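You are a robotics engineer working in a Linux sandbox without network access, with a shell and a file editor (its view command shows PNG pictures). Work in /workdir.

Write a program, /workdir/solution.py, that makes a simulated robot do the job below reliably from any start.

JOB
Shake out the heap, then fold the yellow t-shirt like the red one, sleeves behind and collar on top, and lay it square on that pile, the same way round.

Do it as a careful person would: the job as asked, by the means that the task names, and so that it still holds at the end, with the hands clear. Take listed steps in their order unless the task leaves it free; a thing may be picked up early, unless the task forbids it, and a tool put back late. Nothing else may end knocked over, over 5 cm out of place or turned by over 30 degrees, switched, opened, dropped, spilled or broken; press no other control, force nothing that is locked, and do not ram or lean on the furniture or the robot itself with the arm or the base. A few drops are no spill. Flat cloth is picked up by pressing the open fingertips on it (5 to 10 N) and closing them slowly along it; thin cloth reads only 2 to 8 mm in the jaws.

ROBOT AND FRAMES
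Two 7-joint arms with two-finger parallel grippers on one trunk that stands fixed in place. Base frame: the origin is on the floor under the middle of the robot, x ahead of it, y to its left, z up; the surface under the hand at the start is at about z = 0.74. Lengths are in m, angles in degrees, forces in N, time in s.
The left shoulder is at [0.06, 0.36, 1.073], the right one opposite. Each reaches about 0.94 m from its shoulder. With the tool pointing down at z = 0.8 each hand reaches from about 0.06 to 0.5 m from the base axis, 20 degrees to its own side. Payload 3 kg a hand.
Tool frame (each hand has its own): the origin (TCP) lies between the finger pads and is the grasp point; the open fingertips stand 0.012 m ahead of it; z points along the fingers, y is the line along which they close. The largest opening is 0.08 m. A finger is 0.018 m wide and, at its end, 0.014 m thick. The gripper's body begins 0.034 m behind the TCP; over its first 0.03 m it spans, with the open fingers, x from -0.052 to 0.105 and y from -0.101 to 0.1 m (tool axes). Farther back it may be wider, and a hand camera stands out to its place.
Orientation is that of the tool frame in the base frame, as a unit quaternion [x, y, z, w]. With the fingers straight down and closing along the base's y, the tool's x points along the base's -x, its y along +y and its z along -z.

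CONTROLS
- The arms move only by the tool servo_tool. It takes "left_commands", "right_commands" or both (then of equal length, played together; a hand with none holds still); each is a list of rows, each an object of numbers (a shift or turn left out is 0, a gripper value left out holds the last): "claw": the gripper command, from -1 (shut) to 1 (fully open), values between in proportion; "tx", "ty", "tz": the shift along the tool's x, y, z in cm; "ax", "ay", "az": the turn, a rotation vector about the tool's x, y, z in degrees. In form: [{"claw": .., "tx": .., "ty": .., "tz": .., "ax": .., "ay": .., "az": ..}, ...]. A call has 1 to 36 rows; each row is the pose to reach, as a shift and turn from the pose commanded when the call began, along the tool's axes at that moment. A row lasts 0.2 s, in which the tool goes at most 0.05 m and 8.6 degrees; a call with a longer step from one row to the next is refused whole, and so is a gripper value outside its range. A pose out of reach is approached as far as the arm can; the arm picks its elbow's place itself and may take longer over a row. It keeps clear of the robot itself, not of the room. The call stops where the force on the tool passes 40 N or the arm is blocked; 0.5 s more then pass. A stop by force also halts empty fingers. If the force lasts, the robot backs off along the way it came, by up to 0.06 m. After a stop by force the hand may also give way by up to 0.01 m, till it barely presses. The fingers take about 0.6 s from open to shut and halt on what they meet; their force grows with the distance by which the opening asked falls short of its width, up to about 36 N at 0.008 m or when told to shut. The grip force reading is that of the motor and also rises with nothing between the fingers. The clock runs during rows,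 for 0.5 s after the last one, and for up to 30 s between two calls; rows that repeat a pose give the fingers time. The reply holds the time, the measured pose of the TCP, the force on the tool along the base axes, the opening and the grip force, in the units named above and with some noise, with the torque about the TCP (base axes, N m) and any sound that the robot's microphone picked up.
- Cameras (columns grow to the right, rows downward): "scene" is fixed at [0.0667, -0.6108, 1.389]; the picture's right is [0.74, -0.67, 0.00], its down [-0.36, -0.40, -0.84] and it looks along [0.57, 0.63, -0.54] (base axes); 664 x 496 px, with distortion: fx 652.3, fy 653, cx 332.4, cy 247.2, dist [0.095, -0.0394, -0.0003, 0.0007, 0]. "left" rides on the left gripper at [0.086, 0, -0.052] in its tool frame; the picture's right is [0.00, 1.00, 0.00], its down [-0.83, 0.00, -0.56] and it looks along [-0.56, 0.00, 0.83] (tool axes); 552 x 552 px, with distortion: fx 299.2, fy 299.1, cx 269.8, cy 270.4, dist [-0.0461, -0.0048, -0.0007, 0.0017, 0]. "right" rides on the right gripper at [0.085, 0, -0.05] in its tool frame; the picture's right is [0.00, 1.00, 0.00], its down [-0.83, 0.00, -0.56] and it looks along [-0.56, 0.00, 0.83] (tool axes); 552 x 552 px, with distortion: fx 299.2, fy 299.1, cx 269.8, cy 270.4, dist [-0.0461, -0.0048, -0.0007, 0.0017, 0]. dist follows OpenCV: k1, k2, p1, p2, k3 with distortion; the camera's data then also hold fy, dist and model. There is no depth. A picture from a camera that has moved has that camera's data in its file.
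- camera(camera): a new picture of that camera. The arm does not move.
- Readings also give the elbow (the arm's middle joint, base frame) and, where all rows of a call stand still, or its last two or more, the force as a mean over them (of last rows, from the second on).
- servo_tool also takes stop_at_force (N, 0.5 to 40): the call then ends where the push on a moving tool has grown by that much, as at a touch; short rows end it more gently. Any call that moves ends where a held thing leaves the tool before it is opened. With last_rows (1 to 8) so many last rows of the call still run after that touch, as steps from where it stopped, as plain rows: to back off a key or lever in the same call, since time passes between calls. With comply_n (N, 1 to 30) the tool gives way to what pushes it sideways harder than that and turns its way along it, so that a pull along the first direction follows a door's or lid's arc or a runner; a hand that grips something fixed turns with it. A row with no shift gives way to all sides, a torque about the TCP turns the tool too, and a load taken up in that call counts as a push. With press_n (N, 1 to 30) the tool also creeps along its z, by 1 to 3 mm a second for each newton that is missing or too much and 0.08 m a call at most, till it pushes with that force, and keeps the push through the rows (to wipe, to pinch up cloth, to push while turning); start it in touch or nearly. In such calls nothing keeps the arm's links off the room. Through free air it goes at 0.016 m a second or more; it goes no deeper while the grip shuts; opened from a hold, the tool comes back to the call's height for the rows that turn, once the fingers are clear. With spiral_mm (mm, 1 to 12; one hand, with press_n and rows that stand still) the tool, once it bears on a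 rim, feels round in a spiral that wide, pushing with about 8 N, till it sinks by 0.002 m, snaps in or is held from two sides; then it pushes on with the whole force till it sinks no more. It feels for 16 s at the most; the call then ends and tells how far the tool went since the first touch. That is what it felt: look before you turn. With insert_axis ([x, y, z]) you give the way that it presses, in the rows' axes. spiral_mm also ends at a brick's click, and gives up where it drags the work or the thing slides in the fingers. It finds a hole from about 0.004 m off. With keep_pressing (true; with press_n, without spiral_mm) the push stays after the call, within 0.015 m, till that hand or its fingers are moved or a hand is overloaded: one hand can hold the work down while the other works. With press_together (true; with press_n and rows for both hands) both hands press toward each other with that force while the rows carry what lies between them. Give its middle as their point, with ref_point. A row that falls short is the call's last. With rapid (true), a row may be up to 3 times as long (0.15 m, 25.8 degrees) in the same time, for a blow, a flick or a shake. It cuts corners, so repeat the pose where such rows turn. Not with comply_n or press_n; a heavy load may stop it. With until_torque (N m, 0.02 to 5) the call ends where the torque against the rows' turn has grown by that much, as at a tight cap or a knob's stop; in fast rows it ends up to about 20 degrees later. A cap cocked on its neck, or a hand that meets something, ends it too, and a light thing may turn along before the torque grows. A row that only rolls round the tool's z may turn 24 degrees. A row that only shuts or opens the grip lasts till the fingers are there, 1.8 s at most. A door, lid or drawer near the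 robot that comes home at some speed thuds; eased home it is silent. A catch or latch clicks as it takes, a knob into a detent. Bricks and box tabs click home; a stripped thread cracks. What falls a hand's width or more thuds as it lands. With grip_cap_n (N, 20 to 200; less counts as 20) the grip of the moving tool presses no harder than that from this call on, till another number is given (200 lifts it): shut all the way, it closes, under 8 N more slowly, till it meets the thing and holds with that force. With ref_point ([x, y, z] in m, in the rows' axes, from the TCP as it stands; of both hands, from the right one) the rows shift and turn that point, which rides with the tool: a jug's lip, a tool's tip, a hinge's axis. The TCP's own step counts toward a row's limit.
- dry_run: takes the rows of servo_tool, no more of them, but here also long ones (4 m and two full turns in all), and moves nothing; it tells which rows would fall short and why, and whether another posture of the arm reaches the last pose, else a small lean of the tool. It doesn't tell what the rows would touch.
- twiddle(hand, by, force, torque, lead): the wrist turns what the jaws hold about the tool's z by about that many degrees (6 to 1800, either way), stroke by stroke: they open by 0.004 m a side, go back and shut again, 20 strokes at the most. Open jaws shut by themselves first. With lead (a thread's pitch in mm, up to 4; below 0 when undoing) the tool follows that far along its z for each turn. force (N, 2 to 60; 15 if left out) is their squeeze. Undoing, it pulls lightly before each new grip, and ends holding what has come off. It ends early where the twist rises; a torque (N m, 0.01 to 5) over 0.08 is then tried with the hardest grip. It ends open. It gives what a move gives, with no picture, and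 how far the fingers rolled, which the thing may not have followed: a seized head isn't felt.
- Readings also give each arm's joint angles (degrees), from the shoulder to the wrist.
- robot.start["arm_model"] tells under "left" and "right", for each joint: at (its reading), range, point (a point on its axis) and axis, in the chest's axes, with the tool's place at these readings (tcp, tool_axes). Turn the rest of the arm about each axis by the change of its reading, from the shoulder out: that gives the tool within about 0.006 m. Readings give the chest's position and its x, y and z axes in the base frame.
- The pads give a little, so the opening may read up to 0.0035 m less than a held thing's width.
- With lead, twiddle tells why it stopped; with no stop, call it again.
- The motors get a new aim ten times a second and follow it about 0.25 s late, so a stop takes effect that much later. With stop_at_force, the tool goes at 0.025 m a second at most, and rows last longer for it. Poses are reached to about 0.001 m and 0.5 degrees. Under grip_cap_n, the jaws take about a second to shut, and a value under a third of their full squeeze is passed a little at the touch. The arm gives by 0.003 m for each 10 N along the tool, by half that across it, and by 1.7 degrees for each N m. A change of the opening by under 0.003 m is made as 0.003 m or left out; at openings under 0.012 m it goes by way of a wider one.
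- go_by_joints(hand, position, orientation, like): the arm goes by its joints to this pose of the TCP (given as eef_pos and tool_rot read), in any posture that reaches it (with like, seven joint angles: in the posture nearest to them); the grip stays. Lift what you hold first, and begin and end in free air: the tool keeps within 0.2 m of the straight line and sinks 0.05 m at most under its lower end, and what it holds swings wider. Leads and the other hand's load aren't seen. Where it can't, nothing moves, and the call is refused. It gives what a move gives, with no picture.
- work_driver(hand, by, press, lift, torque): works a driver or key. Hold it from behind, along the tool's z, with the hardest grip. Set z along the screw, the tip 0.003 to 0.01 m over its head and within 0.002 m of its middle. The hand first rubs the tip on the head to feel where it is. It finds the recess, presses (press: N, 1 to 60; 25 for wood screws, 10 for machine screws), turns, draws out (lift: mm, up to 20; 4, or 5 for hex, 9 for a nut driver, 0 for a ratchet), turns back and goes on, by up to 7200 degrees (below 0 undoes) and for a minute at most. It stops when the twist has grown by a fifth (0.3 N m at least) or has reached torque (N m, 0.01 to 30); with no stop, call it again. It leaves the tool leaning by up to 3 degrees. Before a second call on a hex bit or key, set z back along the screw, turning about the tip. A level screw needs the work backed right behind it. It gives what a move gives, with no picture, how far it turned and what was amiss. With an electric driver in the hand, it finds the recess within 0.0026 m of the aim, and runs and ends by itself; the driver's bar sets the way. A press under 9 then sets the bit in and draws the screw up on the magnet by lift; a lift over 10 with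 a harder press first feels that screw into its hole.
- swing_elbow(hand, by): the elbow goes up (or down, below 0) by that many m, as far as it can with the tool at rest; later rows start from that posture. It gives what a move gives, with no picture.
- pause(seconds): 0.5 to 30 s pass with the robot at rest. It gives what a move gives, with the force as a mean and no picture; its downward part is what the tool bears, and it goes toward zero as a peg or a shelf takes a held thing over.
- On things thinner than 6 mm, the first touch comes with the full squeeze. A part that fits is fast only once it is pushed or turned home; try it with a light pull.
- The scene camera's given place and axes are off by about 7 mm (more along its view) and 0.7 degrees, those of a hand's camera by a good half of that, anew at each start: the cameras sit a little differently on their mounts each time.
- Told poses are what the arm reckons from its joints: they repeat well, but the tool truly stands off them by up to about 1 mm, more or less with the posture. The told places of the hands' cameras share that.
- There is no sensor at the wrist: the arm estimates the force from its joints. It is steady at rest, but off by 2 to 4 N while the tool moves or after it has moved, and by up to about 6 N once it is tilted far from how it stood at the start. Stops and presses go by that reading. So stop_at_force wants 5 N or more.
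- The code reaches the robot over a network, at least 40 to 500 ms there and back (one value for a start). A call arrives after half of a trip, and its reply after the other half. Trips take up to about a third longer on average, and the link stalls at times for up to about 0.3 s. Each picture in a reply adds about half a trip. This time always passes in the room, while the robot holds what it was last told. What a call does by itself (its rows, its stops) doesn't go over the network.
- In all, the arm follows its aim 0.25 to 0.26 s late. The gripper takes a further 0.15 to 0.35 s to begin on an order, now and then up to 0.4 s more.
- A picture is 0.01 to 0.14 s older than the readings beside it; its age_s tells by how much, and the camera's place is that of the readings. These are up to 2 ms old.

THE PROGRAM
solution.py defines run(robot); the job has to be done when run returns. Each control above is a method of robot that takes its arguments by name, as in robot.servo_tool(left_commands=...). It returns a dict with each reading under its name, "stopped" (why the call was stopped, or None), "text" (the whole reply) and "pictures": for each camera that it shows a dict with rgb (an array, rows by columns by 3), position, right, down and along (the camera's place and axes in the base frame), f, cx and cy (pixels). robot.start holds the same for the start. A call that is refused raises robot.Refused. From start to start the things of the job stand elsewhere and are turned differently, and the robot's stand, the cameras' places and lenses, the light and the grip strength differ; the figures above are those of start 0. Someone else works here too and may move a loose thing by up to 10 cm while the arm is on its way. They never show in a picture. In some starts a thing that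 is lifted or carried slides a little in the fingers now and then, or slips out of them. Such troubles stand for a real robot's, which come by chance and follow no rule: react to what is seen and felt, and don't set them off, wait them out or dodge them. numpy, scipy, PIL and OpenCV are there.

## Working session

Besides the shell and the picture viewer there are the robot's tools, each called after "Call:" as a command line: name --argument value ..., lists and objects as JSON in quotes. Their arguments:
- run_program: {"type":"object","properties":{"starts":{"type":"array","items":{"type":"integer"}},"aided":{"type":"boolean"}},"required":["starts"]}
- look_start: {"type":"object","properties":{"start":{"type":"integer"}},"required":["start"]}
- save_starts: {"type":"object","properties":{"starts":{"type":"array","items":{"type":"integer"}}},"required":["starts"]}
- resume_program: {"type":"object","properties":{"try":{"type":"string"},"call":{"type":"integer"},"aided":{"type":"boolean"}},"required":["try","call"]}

Start 0 reads:
time: 0.0
left_eef_pos: [0.4826, 0.0492, 1.0286]
left_tool_rot: [0.001, 1.0, 0.0, 0.001]
left_contact_force: [0.0, 0.0, 0.0]
left_ft_torque: [0.0, 0.0, 0.0]
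left_finger_gap: 0.08
left_grasp_force: 0.2
left_joint angles: [32.2, -1.2, 4.1, 126.6, 0.0, 54.6, 36.2]
left_elbow: [0.1209, 0.3151, 1.3909]
right_eef_pos: [0.483, -0.406, 1.0598]
right_tool_rot: [-0.001, 1.0, 0.0, 0.0]
right_contact_force: [0.0, 0.0, 0.0]
right_ft_torque: [0.0, 0.0, 0.0]
right_finger_gap: 0.08
right_grasp_force: 0.0
right_joint angles: [-6.0, -20.4, -0.3, 142.0, -0.1, 58.3, -6.2]
right_elbow: [0.027, -0.3569, 1.398]
chest position: [-0.0002, -0.0001, 1.073]
chest axes: [[1.0, 0.0004, 0.0], [-0.0004, 1.0, 0.0], [0.0, 0.0, 1.0]]
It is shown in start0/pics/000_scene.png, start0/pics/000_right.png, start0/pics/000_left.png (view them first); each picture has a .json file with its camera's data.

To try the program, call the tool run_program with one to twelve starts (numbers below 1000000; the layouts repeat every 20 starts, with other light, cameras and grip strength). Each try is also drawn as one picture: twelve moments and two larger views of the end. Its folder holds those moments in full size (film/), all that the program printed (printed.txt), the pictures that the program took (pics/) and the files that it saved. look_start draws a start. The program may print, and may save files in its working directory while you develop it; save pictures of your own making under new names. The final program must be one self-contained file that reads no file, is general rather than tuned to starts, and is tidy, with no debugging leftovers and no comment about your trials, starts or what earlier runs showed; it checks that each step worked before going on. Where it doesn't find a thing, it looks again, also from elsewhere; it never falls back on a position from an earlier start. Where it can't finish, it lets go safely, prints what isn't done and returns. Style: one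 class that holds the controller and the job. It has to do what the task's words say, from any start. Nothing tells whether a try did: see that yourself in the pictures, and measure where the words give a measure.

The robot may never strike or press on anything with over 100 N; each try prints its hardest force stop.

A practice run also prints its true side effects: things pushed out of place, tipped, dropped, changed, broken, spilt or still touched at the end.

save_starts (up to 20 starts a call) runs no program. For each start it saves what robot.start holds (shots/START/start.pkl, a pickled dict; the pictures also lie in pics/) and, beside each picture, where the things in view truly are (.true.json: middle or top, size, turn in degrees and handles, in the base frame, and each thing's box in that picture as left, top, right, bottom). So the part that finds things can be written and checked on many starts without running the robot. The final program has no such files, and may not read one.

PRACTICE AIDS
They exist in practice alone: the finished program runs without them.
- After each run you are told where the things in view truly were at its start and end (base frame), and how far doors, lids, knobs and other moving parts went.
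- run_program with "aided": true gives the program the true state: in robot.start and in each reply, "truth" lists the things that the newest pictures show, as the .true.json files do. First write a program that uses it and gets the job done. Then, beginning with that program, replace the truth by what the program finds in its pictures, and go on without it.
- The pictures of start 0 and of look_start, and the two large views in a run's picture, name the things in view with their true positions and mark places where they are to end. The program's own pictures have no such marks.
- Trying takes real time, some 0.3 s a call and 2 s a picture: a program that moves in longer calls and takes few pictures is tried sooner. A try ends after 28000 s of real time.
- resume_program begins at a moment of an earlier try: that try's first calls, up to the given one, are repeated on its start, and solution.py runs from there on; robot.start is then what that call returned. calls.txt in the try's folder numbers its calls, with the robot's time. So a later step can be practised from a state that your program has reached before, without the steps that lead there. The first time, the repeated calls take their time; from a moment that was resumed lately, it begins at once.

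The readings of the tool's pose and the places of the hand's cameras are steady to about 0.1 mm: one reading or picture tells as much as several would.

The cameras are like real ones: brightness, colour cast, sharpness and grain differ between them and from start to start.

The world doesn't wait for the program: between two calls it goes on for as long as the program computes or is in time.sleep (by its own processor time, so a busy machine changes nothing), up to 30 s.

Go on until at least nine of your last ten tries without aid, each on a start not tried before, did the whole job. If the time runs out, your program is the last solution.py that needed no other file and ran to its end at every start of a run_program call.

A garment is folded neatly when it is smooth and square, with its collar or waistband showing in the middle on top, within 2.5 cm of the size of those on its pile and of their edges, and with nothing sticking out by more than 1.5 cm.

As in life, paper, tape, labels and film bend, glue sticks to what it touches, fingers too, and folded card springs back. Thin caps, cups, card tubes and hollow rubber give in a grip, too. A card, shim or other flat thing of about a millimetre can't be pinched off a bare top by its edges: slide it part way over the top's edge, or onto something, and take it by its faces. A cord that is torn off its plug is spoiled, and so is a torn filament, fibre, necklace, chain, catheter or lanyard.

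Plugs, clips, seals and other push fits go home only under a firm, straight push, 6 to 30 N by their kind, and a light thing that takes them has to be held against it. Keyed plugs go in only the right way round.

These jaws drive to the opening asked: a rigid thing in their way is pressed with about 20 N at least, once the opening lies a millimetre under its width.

```bash
cd /workdir; ls -laR . | head -50; cat start0/pics/*.json; nproc; free -g; python3 -c "import numpy, scipy, cv2, PIL; print(numpy.__version__, scipy.__version__, cv2.__version__, PIL.__version__)"; pip list 2>/dev/null
```

```text
.:
total 16
drwxr-xr-x  4 agent agent 4096 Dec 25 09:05 .
drwxr-xr-x 22 root  root  4096 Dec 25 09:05 ..
drwxr-xr-x  2 agent agent 4096 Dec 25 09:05 pics
drwxr-xr-x  3 agent agent 4096 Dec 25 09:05 start0

./pics:
total 8
drwxr-xr-x 2 agent agent 4096 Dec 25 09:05 .
drwxr-xr-x 4 agent agent 4096 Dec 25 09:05 ..

./start0:
total 12
drwxr-xr-x 3 agent agent 4096 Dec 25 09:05 .
drwxr-xr-x 4 agent agent 4096 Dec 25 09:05 ..
drwxr-xr-x 2 agent agent 4096 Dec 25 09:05 pics

./start0/pics:
total 1272
drwxr-xr-x 2 agent agent   4096 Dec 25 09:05 .
drwxr-xr-x 3 agent agent   4096 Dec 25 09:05 ..
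-rw-r--r-- 1 agent agent    275 Jan  1  1970 000_left.json
-rw-r--r-- 1 agent agent 360245 Jan  1  1970 000_left.png
-rw-r--r-- 1 agent agent    274 Jan  1  1970 000_right.json
-rw-r--r-- 1 agent agent 439983 Jan  1  1970 000_right.png
-rw-r--r-- 1 agent agent    276 Jan  1  1970 000_scene.json
-rw-r--r-- 1 agent agent 479044 Jan  1  1970 000_scene.png
{"position": [0.397, 0.0486, 1.0801], "right": [0.0016, 1.0, 0.0009], "down": [0.8257, -0.0019, 0.5642], "along": [0.5642, -0.0002, -0.8257], "f": 299.2, "cx": 269.8, "cy": 270.4, "fy": 299.1, "dist": [-0.0461, -0.0048, -0.0007, 0.0017, 0], "model": "radial", "age_s": 0.017}{"position": [0.3977, -0.4061, 1.1096], "right": [-0.001, 1.0, -0.0007], "down": [0.8258, 0.0012, 0.5639], "along": [0.5639, -0.0, -0.8258], "f": 299.2, "cx": 269.8, "cy": 270.4, "fy": 299.1, "dist": [-0.0461, -0.0048, -0.0007, 0.0017, 0], "model": "radial", "age_s": 0.032}{"position": [0.0667, -0.6108, 1.389], "right": [0.7403, -0.6722, 0.0], "down": [-0.3599, -0.3963, -0.8446], "along": [0.5678, 0.6253, -0.5354], "f": 652.3, "cx": 332.4, "cy": 247.2, "fy": 653.0, "dist": [0.095, -0.0394, -0.0003, 0.0007, 0], "model": "radial", "age_s": 0.046}2
               total        used        free      shared  buff/cache   available
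Mem:               3           0           3           0           0           3
Swap:              0           0           0
2.3.5 1.16.1 4.12.0 12.3.0
```

View /workdir/start0/pics/000_scene.png

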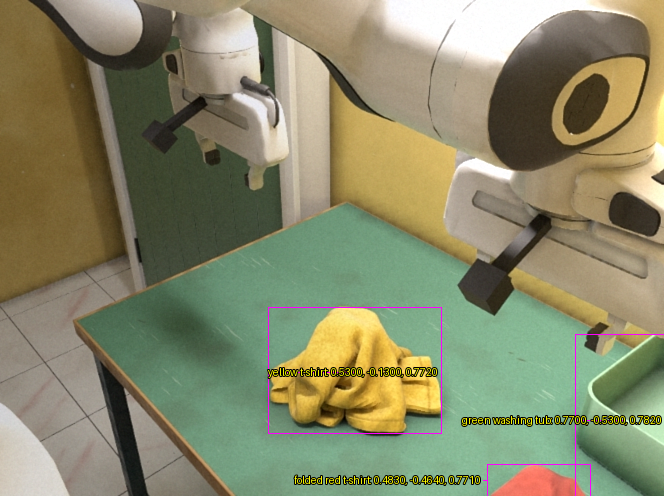

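View /workdir/start0/pics/000_left.png

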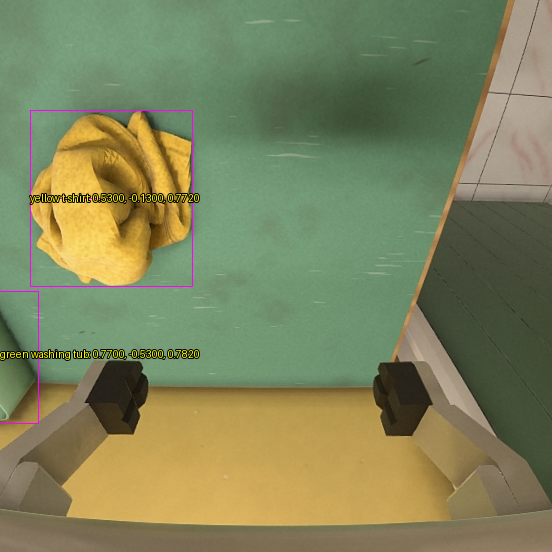

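View /workdir/start0/pics/000_right.png

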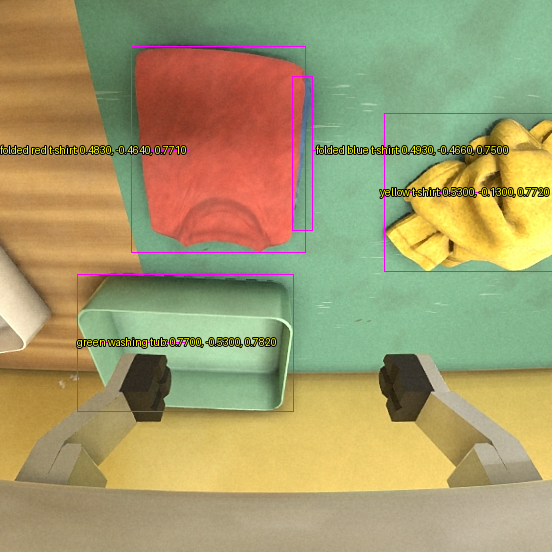

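Call:
save_starts --starts '[0,1,2,3,4,5,6,7,8,9,10,11,12,13,14,15,16,17,18,19]'

```text
shots/0: start.pkl, pics/000_scene.true.json, pics/000_right.true.json, pics/000_left.true.json
shots/1: start.pkl, pics/000_scene.true.json, pics/000_right.true.json, pics/000_left.true.json
shots/2: start.pkl, pics/000_scene.true.json, pics/000_right.true.json, pics/000_left.true.json
shots/3: start.pkl, pics/000_scene.true.json, pics/000_right.true.json, pics/000_left.true.json
shots/4: start.pkl, pics/000_scene.true.json, pics/000_right.true.json, pics/000_left.true.json
shots/5: start.pkl, pics/000_scene.true.json, pics/000_right.true.json, pics/000_left.true.json
shots/6: start.pkl, pics/000_scene.true.json, pics/000_right.true.json, pics/000_left.true.json
shots/7: start.pkl, pics/000_scene.true.json, pics/000_right.true.json, pics/000_left.true.json
shots/8: start.pkl, pics/000_scene.true.json, pics/000_right.true.json, pics/000_left.true.json
shots/9: start.pkl, pics/000_scene.true.json, pics/000_right.true.json, pics/000_left.true.json
shots/10: start.pkl, pics/000_scene.true.json, pics/000_right.true.json, pics/000_left.true.json
shots/11: start.pkl, pics/000_scene.true.json, pics/000_right.true.json, pics/000_left.true.json
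shots/12: start.pkl, pics/000_scene.true.json, pics/000_right.true.json, pics/000_left.true.json
shots/13: start.pkl, pics/000_scene.true.json, pics/000_right.true.json, pics/000_left.true.json
shots/14: start.pkl, pics/000_scene.true.json, pics/000_right.true.json, pics/000_left.true.json
shots/15: start.pkl, pics/000_scene.true.json, pics/000_right.true.json, pics/000_left.true.json
shots/16: start.pkl, pics/000_scene.true.json, pics/000_right.true.json, pics/000_left.true.json
shots/17: start.pkl, pics/000_scene.true.json, pics/000_right.true.json, pics/000_left.true.json
shots/18: start.pkl, pics/000_scene.true.json, pics/000_right.true.json, pics/000_left.true.json
shots/19: start.pkl, pics/000_scene.true.json, pics/000_right.true.json, pics/000_left.true.json
```

Call:
look_start --start 1

```text
time: 0.0
left_eef_pos: [0.5367, 0.1109, 1.0833]
left_tool_rot: [0.0, 1.0, 0.0, 0.001]
left_contact_force: [0.0, 0.0, 0.0]
left_ft_torque: [0.0, 0.0, 0.0]
left_finger_gap: 0.08
left_grasp_force: 0.0
left_joint angles: [21.5, -2.2, 6.0, 119.4, 0.2, 62.7, 27.4]
left_elbow: [0.122, 0.326, 1.392]
right_eef_pos: [0.5117, -0.3643, 1.1099]
right_tool_rot: [0.001, 1.0, 0.0, 0.0]
right_contact_force: [0.0, 0.0, 0.0]
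right_ft_torque: [0.0, 0.0, 0.0]
right_finger_gap: 0.08
right_grasp_force: 0.1
right_joint angles: [-0.5, -18.2, -0.1, 132.4, 0.0, 65.9, -0.5]
right_elbow: [0.0399, -0.36, 1.3989]
chest position: [-0.0001, -0.0001, 1.073]
chest axes: [[1.0, 0.0, 0.0], [0.0, 1.0, 0.0], [0.0, 0.0, 1.0]]
pictures: runs/002_start1/pics/000_scene.png, runs/002_start1/pics/000_right.png, runs/002_start1/pics/000_left.png
```

```bash
cd /workdir; ls shots/0 shots/0/pics; cat shots/0/pics/000_right.true.json; echo; python3 -c "
import pickle, json, numpy as np
from PIL import Image
d=pickle.load(open('shots/0/start.pkl','rb'))
for k,v in d.items():
    if k=='pictures':
        for c,p in v.items(): print(c,{a:(b if a!='rgb' else b.shape) for a,b in p.items()})
    else: print(k, v)
for cam in ['scene','left','right']:
    ims=[Image.open(f'shots/{i}/pics/000_{cam}.png').convert('RGB') for i in range(20)]
    w,h=ims[0].size; s=400/w; w2,h2=400,int(h*s)
    M=Image.new('RGB',(w2*5,h2*4))
    for i,im in enumerate(ims): M.paste(im.resize((w2,h2)),((i%5)*w2,(i//5)*h2))
    M.save(f'pics/all_{cam}.png')
for i in range(20):
    seen={}
    for cam in ['scene','left','right']:
        t=json.load(open(f'shots/{i}/pics/000_{cam}.true.json'))
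        for o in (t if isinstance(t,list) else t.get('things',t)): 
            seen[o['name']]=o
    print(i)
    for n,o in seen.items(): print('   ',{k:v for k,v in o.items() if k!='box'})
"
```

```text
shots/0:
pics
start.pkl

shots/0/pics:
000_left.json
000_left.png
000_left.true.json
000_right.json
000_right.png
000_right.true.json
000_scene.json
000_scene.png
000_scene.true.json
{"time_s": 0.0, "things": [{"name": "yellow t-shirt", "centre": [0.53, -0.13, 0.772], "corners": [[0.429, -0.079, 0.743], [0.578, -0.248, 0.748], [0.628, -0.174, 0.742], [0.459, -0.031, 0.744]], "top_z": 0.851, "own_corners": [[0.451, -0.135, 0.741], [0.523, -0.126, 0.741], [0.58, -0.229, 0.741], [0.475, -0.054, 0.741]], "lies_open": 0.2, "neck": [0.614, -0.152, 0.745], "box": [384, 113, 574, 271]}, {"name": "folded red t-shirt", "centre": [0.483, -0.464, 0.771], "size": [0.189, 0.229, 0.021], "yaw": -95.0, "tilt": 0, "foot_top_z": [0.761, 0.782], "box": [131, 46, 305, 252]}, {"name": "folded blue t-shirt", "centre": [0.493, -0.466, 0.75], "size": [0.189, 0.229, 0.021], "yaw": -98.0, "tilt": 0, "foot_top_z": [0.738, 0.762], "box": [292, 76, 312, 230]}, {"name": "green washing tub", "centre": [0.77, -0.53, 0.782], "size": [0.3, 0.224, 0.085], "yaw": -93.0, "tilt": 0, "foot_top_z": [0.74, 0.825], "box": [77, 274, 293, 411]}]}
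stopped None
text time: 0.0
left_eef_pos: [0.4826, 0.0492, 1.0286]
left_tool_rot: [0.001, 1.0, 0.0, 0.001]
left_contact_force: [0.0, 0.0, 0.0]
left_ft_torque: [0.0, 0.0, 0.0]
left_finger_gap: 0.08
left_grasp_force: 0.2
left_joint angles: [32.2, -1.2, 4.1, 126.6, 0.0, 54.6, 36.2]
left_elbow: [0.1209, 0.3151, 1.3909]
right_eef_pos: [0.483, -0.406, 1.0598]
right_tool_rot: [-0.001, 1.0, 0.0, 0.0]
right_contact_force: [0.0, 0.0, 0.0]
right_ft_torque: [0.0, 0.0, 0.0]
right_finger_gap: 0.08
right_grasp_force: 0.0
right_joint angles: [-6.0, -20.4, -0.3, 142.0, -0.1, 58.3, -6.2]
right_elbow: [0.027, -0.3569, 1.398]
chest position: [-0.0002, -0.0001, 1.073]
chest axes: [[1.0, 0.0004, 0.0], [-0.0004, 1.0, 0.0], [0.0, 0.0, 1.0]]
time 0.0
left_eef_pos [0.4826, 0.0492, 1.0286]
left_tool_rot [0.001, 1.0, 0.0, 0.001]
left_contact_force [0.0, 0.0, 0.0]
left_ft_torque [0.0, 0.0, 0.0]
left_finger_gap 0.08
left_grasp_force 0.2
left_joint angles [32.2, -1.2, 4.1, 126.6, 0.0, 54.6, 36.2]
left_elbow [0.1209, 0.3151, 1.3909]
right_eef_pos [0.483, -0.406, 1.0598]
right_tool_rot [-0.001, 1.0, 0.0, 0.0]
right_contact_force [0.0, 0.0, 0.0]
right_ft_torque [0.0, 0.0, 0.0]
right_finger_gap 0.08
right_grasp_force 0.0
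right_joint angles [-6.0, -20.4, -0.3, 142.0, -0.1, 58.3, -6.2]
right_elbow [0.027, -0.3569, 1.398]
chest position [-0.0002, -0.0001, 1.073]
chest axes [[1.0, 0.0004, 0.0], [-0.0004, 1.0, 0.0], [0.0, 0.0, 1.0]]
scene {'position': array([ 0.0667, -0.6108,  1.389 ]), 'right': array([ 0.7403, -0.6722,  0.    ]), 'down': array([-0.3599, -0.3963, -0.8446]), 'along': array([ 0.5678,  0.6253, -0.5354]), 'f': 652.3, 'cx': 332.4, 'cy': 247.2, 'fy': 653.0, 'dist': array([ 0.095 , -0.0394, -0.0003,  0.0007,  0.    ]), 'model': 'radial', 'age_s': 0.046, 'rgb': (496, 664, 3)}
right {'position': array([ 0.3977, -0.4061,  1.1096]), 'right': array([-1.e-03,  1.e+00, -7.e-04]), 'down': array([0.8258, 0.0012, 0.5639]), 'along': array([ 0.5639, -0.    , -0.8258]), 'f': 299.2, 'cx': 269.8, 'cy': 270.4, 'fy': 299.1, 'dist': array([-0.0461, -0.0048, -0.0007,  0.0017,  0.    ]), 'model': 'radial', 'age_s': 0.032, 'rgb': (552, 552, 3)}
left {'position': array([0.397 , 0.0486, 1.0801]), 'right': array([1.6e-03, 1.0e+00, 9.0e-04]), 'down': array([ 0.8257, -0.0019,  0.5642]), 'along': array([ 5.642e-01, -2.000e-04, -8.257e-01]), 'f': 299.2, 'cx': 269.8, 'cy': 270.4, 'fy': 299.1, 'dist': array([-0.0461, -0.0048, -0.0007,  0.0017,  0.    ]), 'model': 'radial', 'age_s': 0.017, 'rgb': (552, 552, 3)}
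arm_model {'left': {'at': [32.21, -1.2, 4.14, 126.57, 0.01, 54.59, 36.24], 'range': [[-164.0, 164.0], [-99.0, 99.0], [-164.0, 164.0], [6.0, 174.0], [-164.0, 164.0], [-33.0, 179.0], [-209.0, 119.0]], 'point': [[0.06, 0.36, 0.0], [0.06, 0.36, 0.0], [0.0544, 0.3635, 0.3159], [0.1208, 0.3146, 0.3176], [0.4116, 0.1009, 0.1626], [0.4116, 0.1009, 0.1626], [0.4826, 0.0489, 0.0556]], 'axis': [[0.0, 0.0, -1.0], [0.533, 0.8461, 0.0], [0.0177, -0.0111, -0.9998], [0.5927, 0.8054, 0.0015], [-0.6572, 0.4825, 0.579], [0.5926, 0.8055, 0.0013], [-0.0012, -0.0008, 1.0]], 'slides': [False, False, False, False, False, False, False], 'tcp': [0.4828, 0.049, -0.0444], 'tool_axes': [[-1.0, 0.0018, -0.0012], [0.0018, 1.0, 0.0008], [0.0012, 0.0008, -1.0]]}, 'right': {'at': [-5.97, -20.4, -0.25, 142.04, -0.14, 58.32, -6.17], 'range': [[-164.0, 164.0], [-99.0, 99.0], [-164.0, 164.0], [6.0, 174.0], [-164.0, 164.0], [-33.0, 179.0], [-209.0, 119.0]], 'point': [[0.06, -0.36, 0.0], [0.06, -0.36, 0.0], [-0.0495, -0.3485, 0.2962], [0.0273, -0.357, 0.3249], [0.3954, -0.3968, 0.1937], [0.3954, -0.3968, 0.1937], [0.4829, -0.4063, 0.0868]], 'axis': [[0.0, 0.0, 1.0], [0.104, 0.9946, 0.0], [-0.3466, 0.0363, 0.9373], [0.1082, 0.9941, 0.0015], [0.8464, -0.0913, -0.5246], [0.1069, 0.9943, -0.0006], [0.0006, -0.0007, -1.0]], 'slides': [False, False, False, False, False, False, False], 'tcp': [0.483, -0.4063, -0.0132], 'tool_axes': [[-1.0, -0.0006, -0.0006], [-0.0006, 1.0, -0.0007], [0.0006, -0.0007, -1.0]]}}
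0
    {'name': 'yellow t-shirt', 'centre': [0.53, -0.13, 0.772], 'corners': [[0.429, -0.079, 0.743], [0.578, -0.248, 0.748], [0.628, -0.174, 0.742], [0.459, -0.031, 0.744]], 'top_z': 0.851, 'own_corners': [[0.451, -0.135, 0.741], [0.523, -0.126, 0.741], [0.58, -0.229, 0.741], [0.475, -0.054, 0.741]], 'lies_open': 0.2, 'neck': [0.614, -0.152, 0.745]}
    {'name': 'folded red t-shirt', 'centre': [0.483, -0.464, 0.771], 'size': [0.189, 0.229, 0.021], 'yaw': -95.0, 'tilt': 0, 'foot_top_z': [0.761, 0.782]}
    {'name': 'folded blue t-shirt', 'centre': [0.493, -0.466, 0.75], 'size': [0.189, 0.229, 0.021], 'yaw': -98.0, 'tilt': 0, 'foot_top_z': [0.738, 0.762]}
    {'name': 'green washing tub', 'centre': [0.77, -0.53, 0.782], 'size': [0.3, 0.224, 0.085], 'yaw': -93.0, 'tilt': 0, 'foot_top_z': [0.74, 0.825]}
1
    {'name': 'yellow t-shirt', 'centre': [0.53, -0.081, 0.772], 'corners': [[0.429, -0.029, 0.743], [0.578, -0.198, 0.748], [0.627, -0.125, 0.742], [0.459, 0.019, 0.744]], 'top_z': 0.851, 'own_corners': [[0.451, -0.086, 0.741], [0.523, -0.076, 0.741], [0.579, -0.179, 0.741], [0.475, -0.004, 0.741]], 'lies_open': 0.2, 'neck': [0.614, -0.103, 0.745]}
    {'name': 'folded red t-shirt', 'centre': [0.472, -0.523, 0.771], 'size': [0.189, 0.229, 0.021], 'yaw': -76.0, 'tilt': 0, 'foot_top_z': [0.761, 0.782]}
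    {'name': 'folded blue t-shirt', 'centre': [0.482, -0.511, 0.75], 'size': [0.189, 0.229, 0.021], 'yaw': -79.0, 'tilt': 0, 'foot_top_z': [0.738, 0.762]}
    {'name': 'green washing tub', 'centre': [0.761, -0.486, 0.782], 'size': [0.3, 0.224, 0.085], 'yaw': -90.0, 'tilt': 0, 'foot_top_z': [0.74, 0.825]}
2
    {'name': 'yellow t-shirt', 'centre': [0.48, -0.081, 0.772], 'corners': [[0.379, -0.029, 0.743], [0.528, -0.198, 0.748], [0.577, -0.124, 0.742], [0.409, 0.019, 0.744]], 'top_z': 0.851, 'own_corners': [[0.401, -0.085, 0.741], [0.473, -0.076, 0.741], [0.529, -0.179, 0.741], [0.425, -0.004, 0.741]], 'lies_open': 0.2, 'neck': [0.564, -0.102, 0.745]}
    {'name': 'folded red t-shirt', 'centre': [0.439, -0.422, 0.771], 'size': [0.189, 0.229, 0.021], 'yaw': -76.0, 'tilt': 0, 'foot_top_z': [0.761, 0.782]}
    {'name': 'folded blue t-shirt', 'centre': [0.449, -0.409, 0.75], 'size': [0.189, 0.229, 0.021], 'yaw': -78.0, 'tilt': 0, 'foot_top_z': [0.738, 0.762]}
    {'name': 'green washing tub', 'centre': [0.728, -0.49, 0.782], 'size': [0.3, 0.224, 0.085], 'yaw': -89.0, 'tilt': 0, 'foot_top_z': [0.74, 0.825]}
3
    {'name': 'yellow t-shirt', 'centre': [0.48, -0.131, 0.772], 'corners': [[0.379, -0.079, 0.743], [0.528, -0.248, 0.748], [0.578, -0.174, 0.742], [0.409, -0.031, 0.744]], 'top_z': 0.851, 'own_corners': [[0.401, -0.135, 0.741], [0.473, -0.126, 0.741], [0.53, -0.229, 0.741], [0.425, -0.054, 0.741]], 'lies_open': 0.2, 'neck': [0.564, -0.152, 0.745]}
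    {'name': 'folded red t-shirt', 'centre': [0.417, -0.557, 0.771], 'size': [0.189, 0.229, 0.021], 'yaw': -100.0, 'tilt': 0, 'foot_top_z': [0.761, 0.782]}
    {'name': 'folded blue t-shirt', 'centre': [0.426, -0.559, 0.75], 'size': [0.189, 0.229, 0.021], 'yaw': -103.0, 'tilt': 0, 'foot_top_z': [0.738, 0.762]}
    {'name': 'green washing tub', 'centre': [0.727, -0.562, 0.782], 'size': [0.3, 0.224, 0.085], 'yaw': -89.0, 'tilt': 0, 'foot_top_z': [0.74, 0.825]}
4
    {'name': 'yellow t-shirt', 'centre': [0.53, -0.18, 0.772], 'corners': [[0.429, -0.129, 0.743], [0.578, -0.298, 0.748], [0.628, -0.224, 0.742], [0.46, -0.081, 0.744]], 'top_z': 0.851, 'own_corners': [[0.451, -0.185, 0.741], [0.523, -0.176, 0.741], [0.58, -0.279, 0.741], [0.475, -0.104, 0.741]], 'lies_open': 0.2, 'neck': [0.614, -0.202, 0.745]}
    {'name': 'folded red t-shirt', 'centre': [0.475, -0.555, 0.771], 'size': [0.189, 0.229, 0.021], 'yaw': -87.0, 'tilt': 0, 'foot_top_z': [0.761, 0.782]}
    {'name': 'folded blue t-shirt', 'centre': [0.486, -0.55, 0.75], 'size': [0.189, 0.229, 0.021], 'yaw': -90.0, 'tilt': 0, 'foot_top_z': [0.738, 0.762]}
    {'name': 'green washing tub', 'centre': [0.777, -0.587, 0.782], 'size': [0.3, 0.224, 0.085], 'yaw': -93.0, 'tilt': 0, 'foot_top_z': [0.74, 0.825]}
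5
    {'name': 'yellow t-shirt', 'centre': [0.474, -0.149, 0.772], 'corners': [[0.377, -0.105, 0.742], [0.545, -0.249, 0.744], [0.575, -0.201, 0.743], [0.426, -0.032, 0.748]], 'top_z': 0.851, 'own_corners': [[0.553, -0.144, 0.741], [0.481, -0.154, 0.741], [0.425, -0.051, 0.741], [0.529, -0.226, 0.741]], 'lies_open': 0.2, 'neck': [0.39, -0.127, 0.745]}
    {'name': 'folded red t-shirt', 'centre': [0.433, -0.584, 0.771], 'size': [0.189, 0.229, 0.021], 'yaw': -68.0, 'tilt': 0, 'foot_top_z': [0.761, 0.782]}
    {'name': 'folded blue t-shirt', 'centre': [0.441, -0.576, 0.75], 'size': [0.189, 0.229, 0.021], 'yaw': -70.0, 'tilt': 0, 'foot_top_z': [0.738, 0.762]}
6
    {'name': 'yellow t-shirt', 'centre': [0.48, -0.131, 0.772], 'corners': [[0.379, -0.079, 0.743], [0.528, -0.248, 0.748], [0.578, -0.174, 0.742], [0.409, -0.031, 0.744]], 'top_z': 0.851, 'own_corners': [[0.401, -0.135, 0.741], [0.473, -0.126, 0.741], [0.53, -0.229, 0.741], [0.425, -0.054, 0.741]], 'lies_open': 0.2, 'neck': [0.564, -0.152, 0.745]}
    {'name': 'folded red t-shirt', 'centre': [0.422, -0.449, 0.771], 'size': [0.189, 0.229, 0.021], 'yaw': -87.0, 'tilt': 0, 'foot_top_z': [0.761, 0.782]}
    {'name': 'folded blue t-shirt', 'centre': [0.433, -0.444, 0.75], 'size': [0.189, 0.229, 0.021], 'yaw': -90.0, 'tilt': 0, 'foot_top_z': [0.738, 0.762]}
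    {'name': 'green washing tub', 'centre': [0.722, -0.531, 0.782], 'size': [0.3, 0.224, 0.085], 'yaw': -86.0, 'tilt': 0, 'foot_top_z': [0.74, 0.825]}
7
    {'name': 'yellow t-shirt', 'centre': [0.524, -0.249, 0.772], 'corners': [[0.427, -0.205, 0.742], [0.595, -0.348, 0.744], [0.625, -0.3, 0.743], [0.477, -0.132, 0.748]], 'top_z': 0.851, 'own_corners': [[0.603, -0.244, 0.741], [0.531, -0.254, 0.741], [0.475, -0.151, 0.741], [0.579, -0.326, 0.741]], 'lies_open': 0.2, 'neck': [0.44, -0.227, 0.745]}
    {'name': 'folded red t-shirt', 'centre': [0.472, -0.563, 0.771], 'size': [0.189, 0.229, 0.021], 'yaw': -98.0, 'tilt': 0, 'foot_top_z': [0.761, 0.782]}
    {'name': 'folded blue t-shirt', 'centre': [0.482, -0.567, 0.75], 'size': [0.189, 0.229, 0.021], 'yaw': -100.0, 'tilt': 0, 'foot_top_z': [0.738, 0.762]}
8
    {'name': 'yellow t-shirt', 'centre': [0.474, -0.199, 0.772], 'corners': [[0.377, -0.155, 0.742], [0.545, -0.298, 0.744], [0.575, -0.25, 0.743], [0.427, -0.082, 0.748]], 'top_z': 0.851, 'own_corners': [[0.553, -0.194, 0.741], [0.481, -0.204, 0.741], [0.425, -0.101, 0.741], [0.529, -0.276, 0.741]], 'lies_open': 0.2, 'neck': [0.39, -0.177, 0.745]}
    {'name': 'folded red t-shirt', 'centre': [0.414, -0.604, 0.771], 'size': [0.189, 0.229, 0.021], 'yaw': -79.0, 'tilt': 0, 'foot_top_z': [0.761, 0.782]}
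    {'name': 'folded blue t-shirt', 'centre': [0.425, -0.592, 0.75], 'size': [0.189, 0.229, 0.021], 'yaw': -82.0, 'tilt': 0, 'foot_top_z': [0.738, 0.762]}
    {'name': 'green washing tub', 'centre': [0.722, -0.561, 0.782], 'size': [0.3, 0.224, 0.085], 'yaw': -89.0, 'tilt': 0, 'foot_top_z': [0.74, 0.825]}
9
    {'name': 'yellow t-shirt', 'centre': [0.48, -0.131, 0.772], 'corners': [[0.379, -0.079, 0.743], [0.528, -0.248, 0.748], [0.578, -0.174, 0.742], [0.409, -0.031, 0.744]], 'top_z': 0.851, 'own_corners': [[0.401, -0.135, 0.741], [0.473, -0.126, 0.741], [0.53, -0.229, 0.741], [0.425, -0.054, 0.741]], 'lies_open': 0.2, 'neck': [0.564, -0.152, 0.745]}
    {'name': 'folded red t-shirt', 'centre': [0.424, -0.566, 0.771], 'size': [0.189, 0.229, 0.021], 'yaw': -82.0, 'tilt': 0, 'foot_top_z': [0.761, 0.782]}
    {'name': 'folded blue t-shirt', 'centre': [0.436, -0.556, 0.75], 'size': [0.189, 0.229, 0.021], 'yaw': -85.0, 'tilt': 0, 'foot_top_z': [0.738, 0.762]}
    {'name': 'green washing tub', 'centre': [0.716, -0.537, 0.782], 'size': [0.3, 0.224, 0.085], 'yaw': -92.0, 'tilt': 0, 'foot_top_z': [0.74, 0.825]}
10
    {'name': 'yellow t-shirt', 'centre': [0.474, -0.099, 0.772], 'corners': [[0.377, -0.055, 0.742], [0.545, -0.199, 0.744], [0.575, -0.151, 0.743], [0.426, 0.018, 0.748]], 'top_z': 0.851, 'own_corners': [[0.553, -0.094, 0.741], [0.481, -0.104, 0.741], [0.425, -0.001, 0.741], [0.529, -0.176, 0.741]], 'lies_open': 0.2, 'neck': [0.39, -0.077, 0.745]}
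    {'name': 'folded red t-shirt', 'centre': [0.432, -0.51, 0.771], 'size': [0.189, 0.229, 0.021], 'yaw': -79.0, 'tilt': 0, 'foot_top_z': [0.761, 0.782]}
    {'name': 'green washing tub', 'centre': [0.712, -0.481, 0.782], 'size': [0.3, 0.224, 0.085], 'yaw': -89.0, 'tilt': 0, 'foot_top_z': [0.74, 0.825]}
    {'name': 'folded blue t-shirt', 'centre': [0.443, -0.498, 0.75], 'size': [0.189, 0.229, 0.021], 'yaw': -81.0, 'tilt': 0, 'foot_top_z': [0.738, 0.762]}
11
    {'name': 'yellow t-shirt', 'centre': [0.474, -0.149, 0.772], 'corners': [[0.377, -0.105, 0.742], [0.545, -0.248, 0.744], [0.575, -0.2, 0.743], [0.426, -0.032, 0.748]], 'top_z': 0.851, 'own_corners': [[0.553, -0.144, 0.741], [0.481, -0.154, 0.741], [0.425, -0.051, 0.741], [0.529, -0.226, 0.741]], 'lies_open': 0.2, 'neck': [0.39, -0.127, 0.745]}
    {'name': 'folded red t-shirt', 'centre': [0.428, -0.581, 0.771], 'size': [0.189, 0.229, 0.021], 'yaw': -76.0, 'tilt': 0, 'foot_top_z': [0.761, 0.782]}
    {'name': 'folded blue t-shirt', 'centre': [0.438, -0.568, 0.75], 'size': [0.189, 0.229, 0.021], 'yaw': -79.0, 'tilt': 0, 'foot_top_z': [0.738, 0.762]}
12
    {'name': 'yellow t-shirt', 'centre': [0.474, -0.149, 0.772], 'corners': [[0.377, -0.105, 0.742], [0.545, -0.248, 0.744], [0.575, -0.2, 0.743], [0.426, -0.032, 0.748]], 'top_z': 0.851, 'own_corners': [[0.553, -0.144, 0.741], [0.481, -0.154, 0.741], [0.425, -0.051, 0.741], [0.529, -0.226, 0.741]], 'lies_open': 0.2, 'neck': [0.39, -0.127, 0.745]}
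    {'name': 'folded red t-shirt', 'centre': [0.448, -0.468, 0.771], 'size': [0.189, 0.229, 0.021], 'yaw': -93.0, 'tilt': 0, 'foot_top_z': [0.761, 0.782]}
    {'name': 'folded blue t-shirt', 'centre': [0.458, -0.468, 0.75], 'size': [0.189, 0.229, 0.021], 'yaw': -96.0, 'tilt': 0, 'foot_top_z': [0.738, 0.762]}
    {'name': 'green washing tub', 'centre': [0.726, -0.511, 0.782], 'size': [0.3, 0.224, 0.085], 'yaw': -88.0, 'tilt': 0, 'foot_top_z': [0.74, 0.825]}
13
    {'name': 'yellow t-shirt', 'centre': [0.53, -0.08, 0.772], 'corners': [[0.429, -0.029, 0.743], [0.578, -0.198, 0.748], [0.627, -0.124, 0.742], [0.459, 0.019, 0.744]], 'top_z': 0.851, 'own_corners': [[0.451, -0.085, 0.741], [0.523, -0.076, 0.741], [0.579, -0.179, 0.741], [0.475, -0.004, 0.741]], 'lies_open': 0.2, 'neck': [0.614, -0.102, 0.745]}
    {'name': 'folded red t-shirt', 'centre': [0.464, -0.474, 0.771], 'size': [0.189, 0.229, 0.021], 'yaw': -96.0, 'tilt': 0, 'foot_top_z': [0.761, 0.782]}
    {'name': 'folded blue t-shirt', 'centre': [0.474, -0.477, 0.75], 'size': [0.189, 0.229, 0.021], 'yaw': -99.0, 'tilt': 0, 'foot_top_z': [0.738, 0.762]}
14
    {'name': 'yellow t-shirt', 'centre': [0.48, -0.131, 0.772], 'corners': [[0.379, -0.079, 0.743], [0.528, -0.248, 0.748], [0.578, -0.174, 0.742], [0.409, -0.031, 0.744]], 'top_z': 0.851, 'own_corners': [[0.401, -0.135, 0.741], [0.473, -0.126, 0.741], [0.53, -0.229, 0.741], [0.425, -0.054, 0.741]], 'lies_open': 0.2, 'neck': [0.564, -0.152, 0.745]}
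    {'name': 'folded red t-shirt', 'centre': [0.412, -0.573, 0.771], 'size': [0.189, 0.229, 0.021], 'yaw': -99.0, 'tilt': 0, 'foot_top_z': [0.761, 0.782]}
    {'name': 'folded blue t-shirt', 'centre': [0.422, -0.576, 0.75], 'size': [0.189, 0.229, 0.021], 'yaw': -101.0, 'tilt': 0, 'foot_top_z': [0.738, 0.762]}
    {'name': 'green washing tub', 'centre': [0.719, -0.531, 0.782], 'size': [0.3, 0.224, 0.085], 'yaw': -89.0, 'tilt': 0, 'foot_top_z': [0.74, 0.825]}
15
    {'name': 'yellow t-shirt', 'centre': [0.474, -0.199, 0.772], 'corners': [[0.377, -0.155, 0.742], [0.545, -0.298, 0.744], [0.575, -0.25, 0.743], [0.427, -0.082, 0.748]], 'top_z': 0.851, 'own_corners': [[0.553, -0.194, 0.741], [0.481, -0.204, 0.741], [0.425, -0.101, 0.741], [0.529, -0.276, 0.741]], 'lies_open': 0.2, 'neck': [0.39, -0.177, 0.745]}
    {'name': 'folded red t-shirt', 'centre': [0.451, -0.628, 0.771], 'size': [0.189, 0.229, 0.021], 'yaw': -89.0, 'tilt': 0, 'foot_top_z': [0.761, 0.782]}
    {'name': 'folded blue t-shirt', 'centre': [0.461, -0.624, 0.75], 'size': [0.189, 0.229, 0.021], 'yaw': -91.0, 'tilt': 0, 'foot_top_z': [0.738, 0.762]}
16
    {'name': 'yellow t-shirt', 'centre': [0.524, -0.149, 0.772], 'corners': [[0.427, -0.105, 0.742], [0.595, -0.248, 0.744], [0.625, -0.2, 0.743], [0.476, -0.032, 0.748]], 'top_z': 0.851, 'own_corners': [[0.603, -0.144, 0.741], [0.531, -0.154, 0.741], [0.475, -0.051, 0.741], [0.579, -0.226, 0.741]], 'lies_open': 0.2, 'neck': [0.44, -0.127, 0.745]}
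    {'name': 'folded red t-shirt', 'centre': [0.453, -0.527, 0.771], 'size': [0.189, 0.229, 0.021], 'yaw': -89.0, 'tilt': 0, 'foot_top_z': [0.761, 0.782]}
    {'name': 'folded blue t-shirt', 'centre': [0.463, -0.523, 0.75], 'size': [0.189, 0.229, 0.021], 'yaw': -91.0, 'tilt': 0, 'foot_top_z': [0.738, 0.762]}
    {'name': 'green washing tub', 'centre': [0.784, -0.555, 0.782], 'size': [0.3, 0.224, 0.085], 'yaw': -89.0, 'tilt': 0, 'foot_top_z': [0.74, 0.825]}
17
    {'name': 'yellow t-shirt', 'centre': [0.58, -0.131, 0.772], 'corners': [[0.479, -0.079, 0.743], [0.628, -0.248, 0.748], [0.677, -0.175, 0.742], [0.509, -0.031, 0.744]], 'top_z': 0.851, 'own_corners': [[0.501, -0.136, 0.741], [0.573, -0.126, 0.741], [0.629, -0.229, 0.741], [0.525, -0.054, 0.741]], 'lies_open': 0.2, 'neck': [0.664, -0.153, 0.745]}
    {'name': 'folded red t-shirt', 'centre': [0.517, -0.471, 0.771], 'size': [0.189, 0.229, 0.021], 'yaw': -91.0, 'tilt': 0, 'foot_top_z': [0.761, 0.782]}
    {'name': 'folded blue t-shirt', 'centre': [0.527, -0.469, 0.75], 'size': [0.189, 0.229, 0.021], 'yaw': -93.0, 'tilt': 0, 'foot_top_z': [0.738, 0.762]}
18
    {'name': 'yellow t-shirt', 'centre': [0.474, -0.149, 0.772], 'corners': [[0.377, -0.105, 0.742], [0.545, -0.248, 0.744], [0.575, -0.2, 0.743], [0.426, -0.032, 0.748]], 'top_z': 0.851, 'own_corners': [[0.553, -0.144, 0.741], [0.481, -0.154, 0.741], [0.425, -0.051, 0.741], [0.529, -0.226, 0.741]], 'lies_open': 0.2, 'neck': [0.39, -0.127, 0.745]}
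    {'name': 'folded red t-shirt', 'centre': [0.422, -0.563, 0.771], 'size': [0.189, 0.229, 0.021], 'yaw': -87.0, 'tilt': 0, 'foot_top_z': [0.761, 0.782]}
    {'name': 'folded blue t-shirt', 'centre': [0.433, -0.557, 0.75], 'size': [0.189, 0.229, 0.021], 'yaw': -90.0, 'tilt': 0, 'foot_top_z': [0.738, 0.762]}
    {'name': 'green washing tub', 'centre': [0.72, -0.531, 0.782], 'size': [0.3, 0.224, 0.085], 'yaw': -90.0, 'tilt': 0, 'foot_top_z': [0.74, 0.825]}
19
    {'name': 'yellow t-shirt', 'centre': [0.524, -0.199, 0.772], 'corners': [[0.427, -0.155, 0.742], [0.595, -0.298, 0.744], [0.625, -0.25, 0.743], [0.477, -0.082, 0.748]], 'top_z': 0.851, 'own_corners': [[0.603, -0.194, 0.741], [0.531, -0.204, 0.741], [0.475, -0.101, 0.741], [0.579, -0.276, 0.741]], 'lies_open': 0.2, 'neck': [0.44, -0.177, 0.745]}
    {'name': 'light switch rocker', 'centre': [0.883, 0.05, 1.193], 'handles': [[0.884, 0.05, 1.173]], 'moves': 'turns', 'axis': [0.0, -1.0, 0.0], 'pivot': [0.885, 0.05, 1.193], 'now': 7.0, 'shut_open': [-7.0, 7.0]}
    {'name': 'folded red t-shirt', 'centre': [0.482, -0.622, 0.771], 'size': [0.189, 0.229, 0.021], 'yaw': -74.0, 'tilt': 0, 'foot_top_z': [0.761, 0.782]}
    {'name': 'folded blue t-shirt', 'centre': [0.491, -0.61, 0.75], 'size': [0.189, 0.229, 0.021], 'yaw': -77.0, 'tilt': 0, 'foot_top_z': [0.738, 0.762]}
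```

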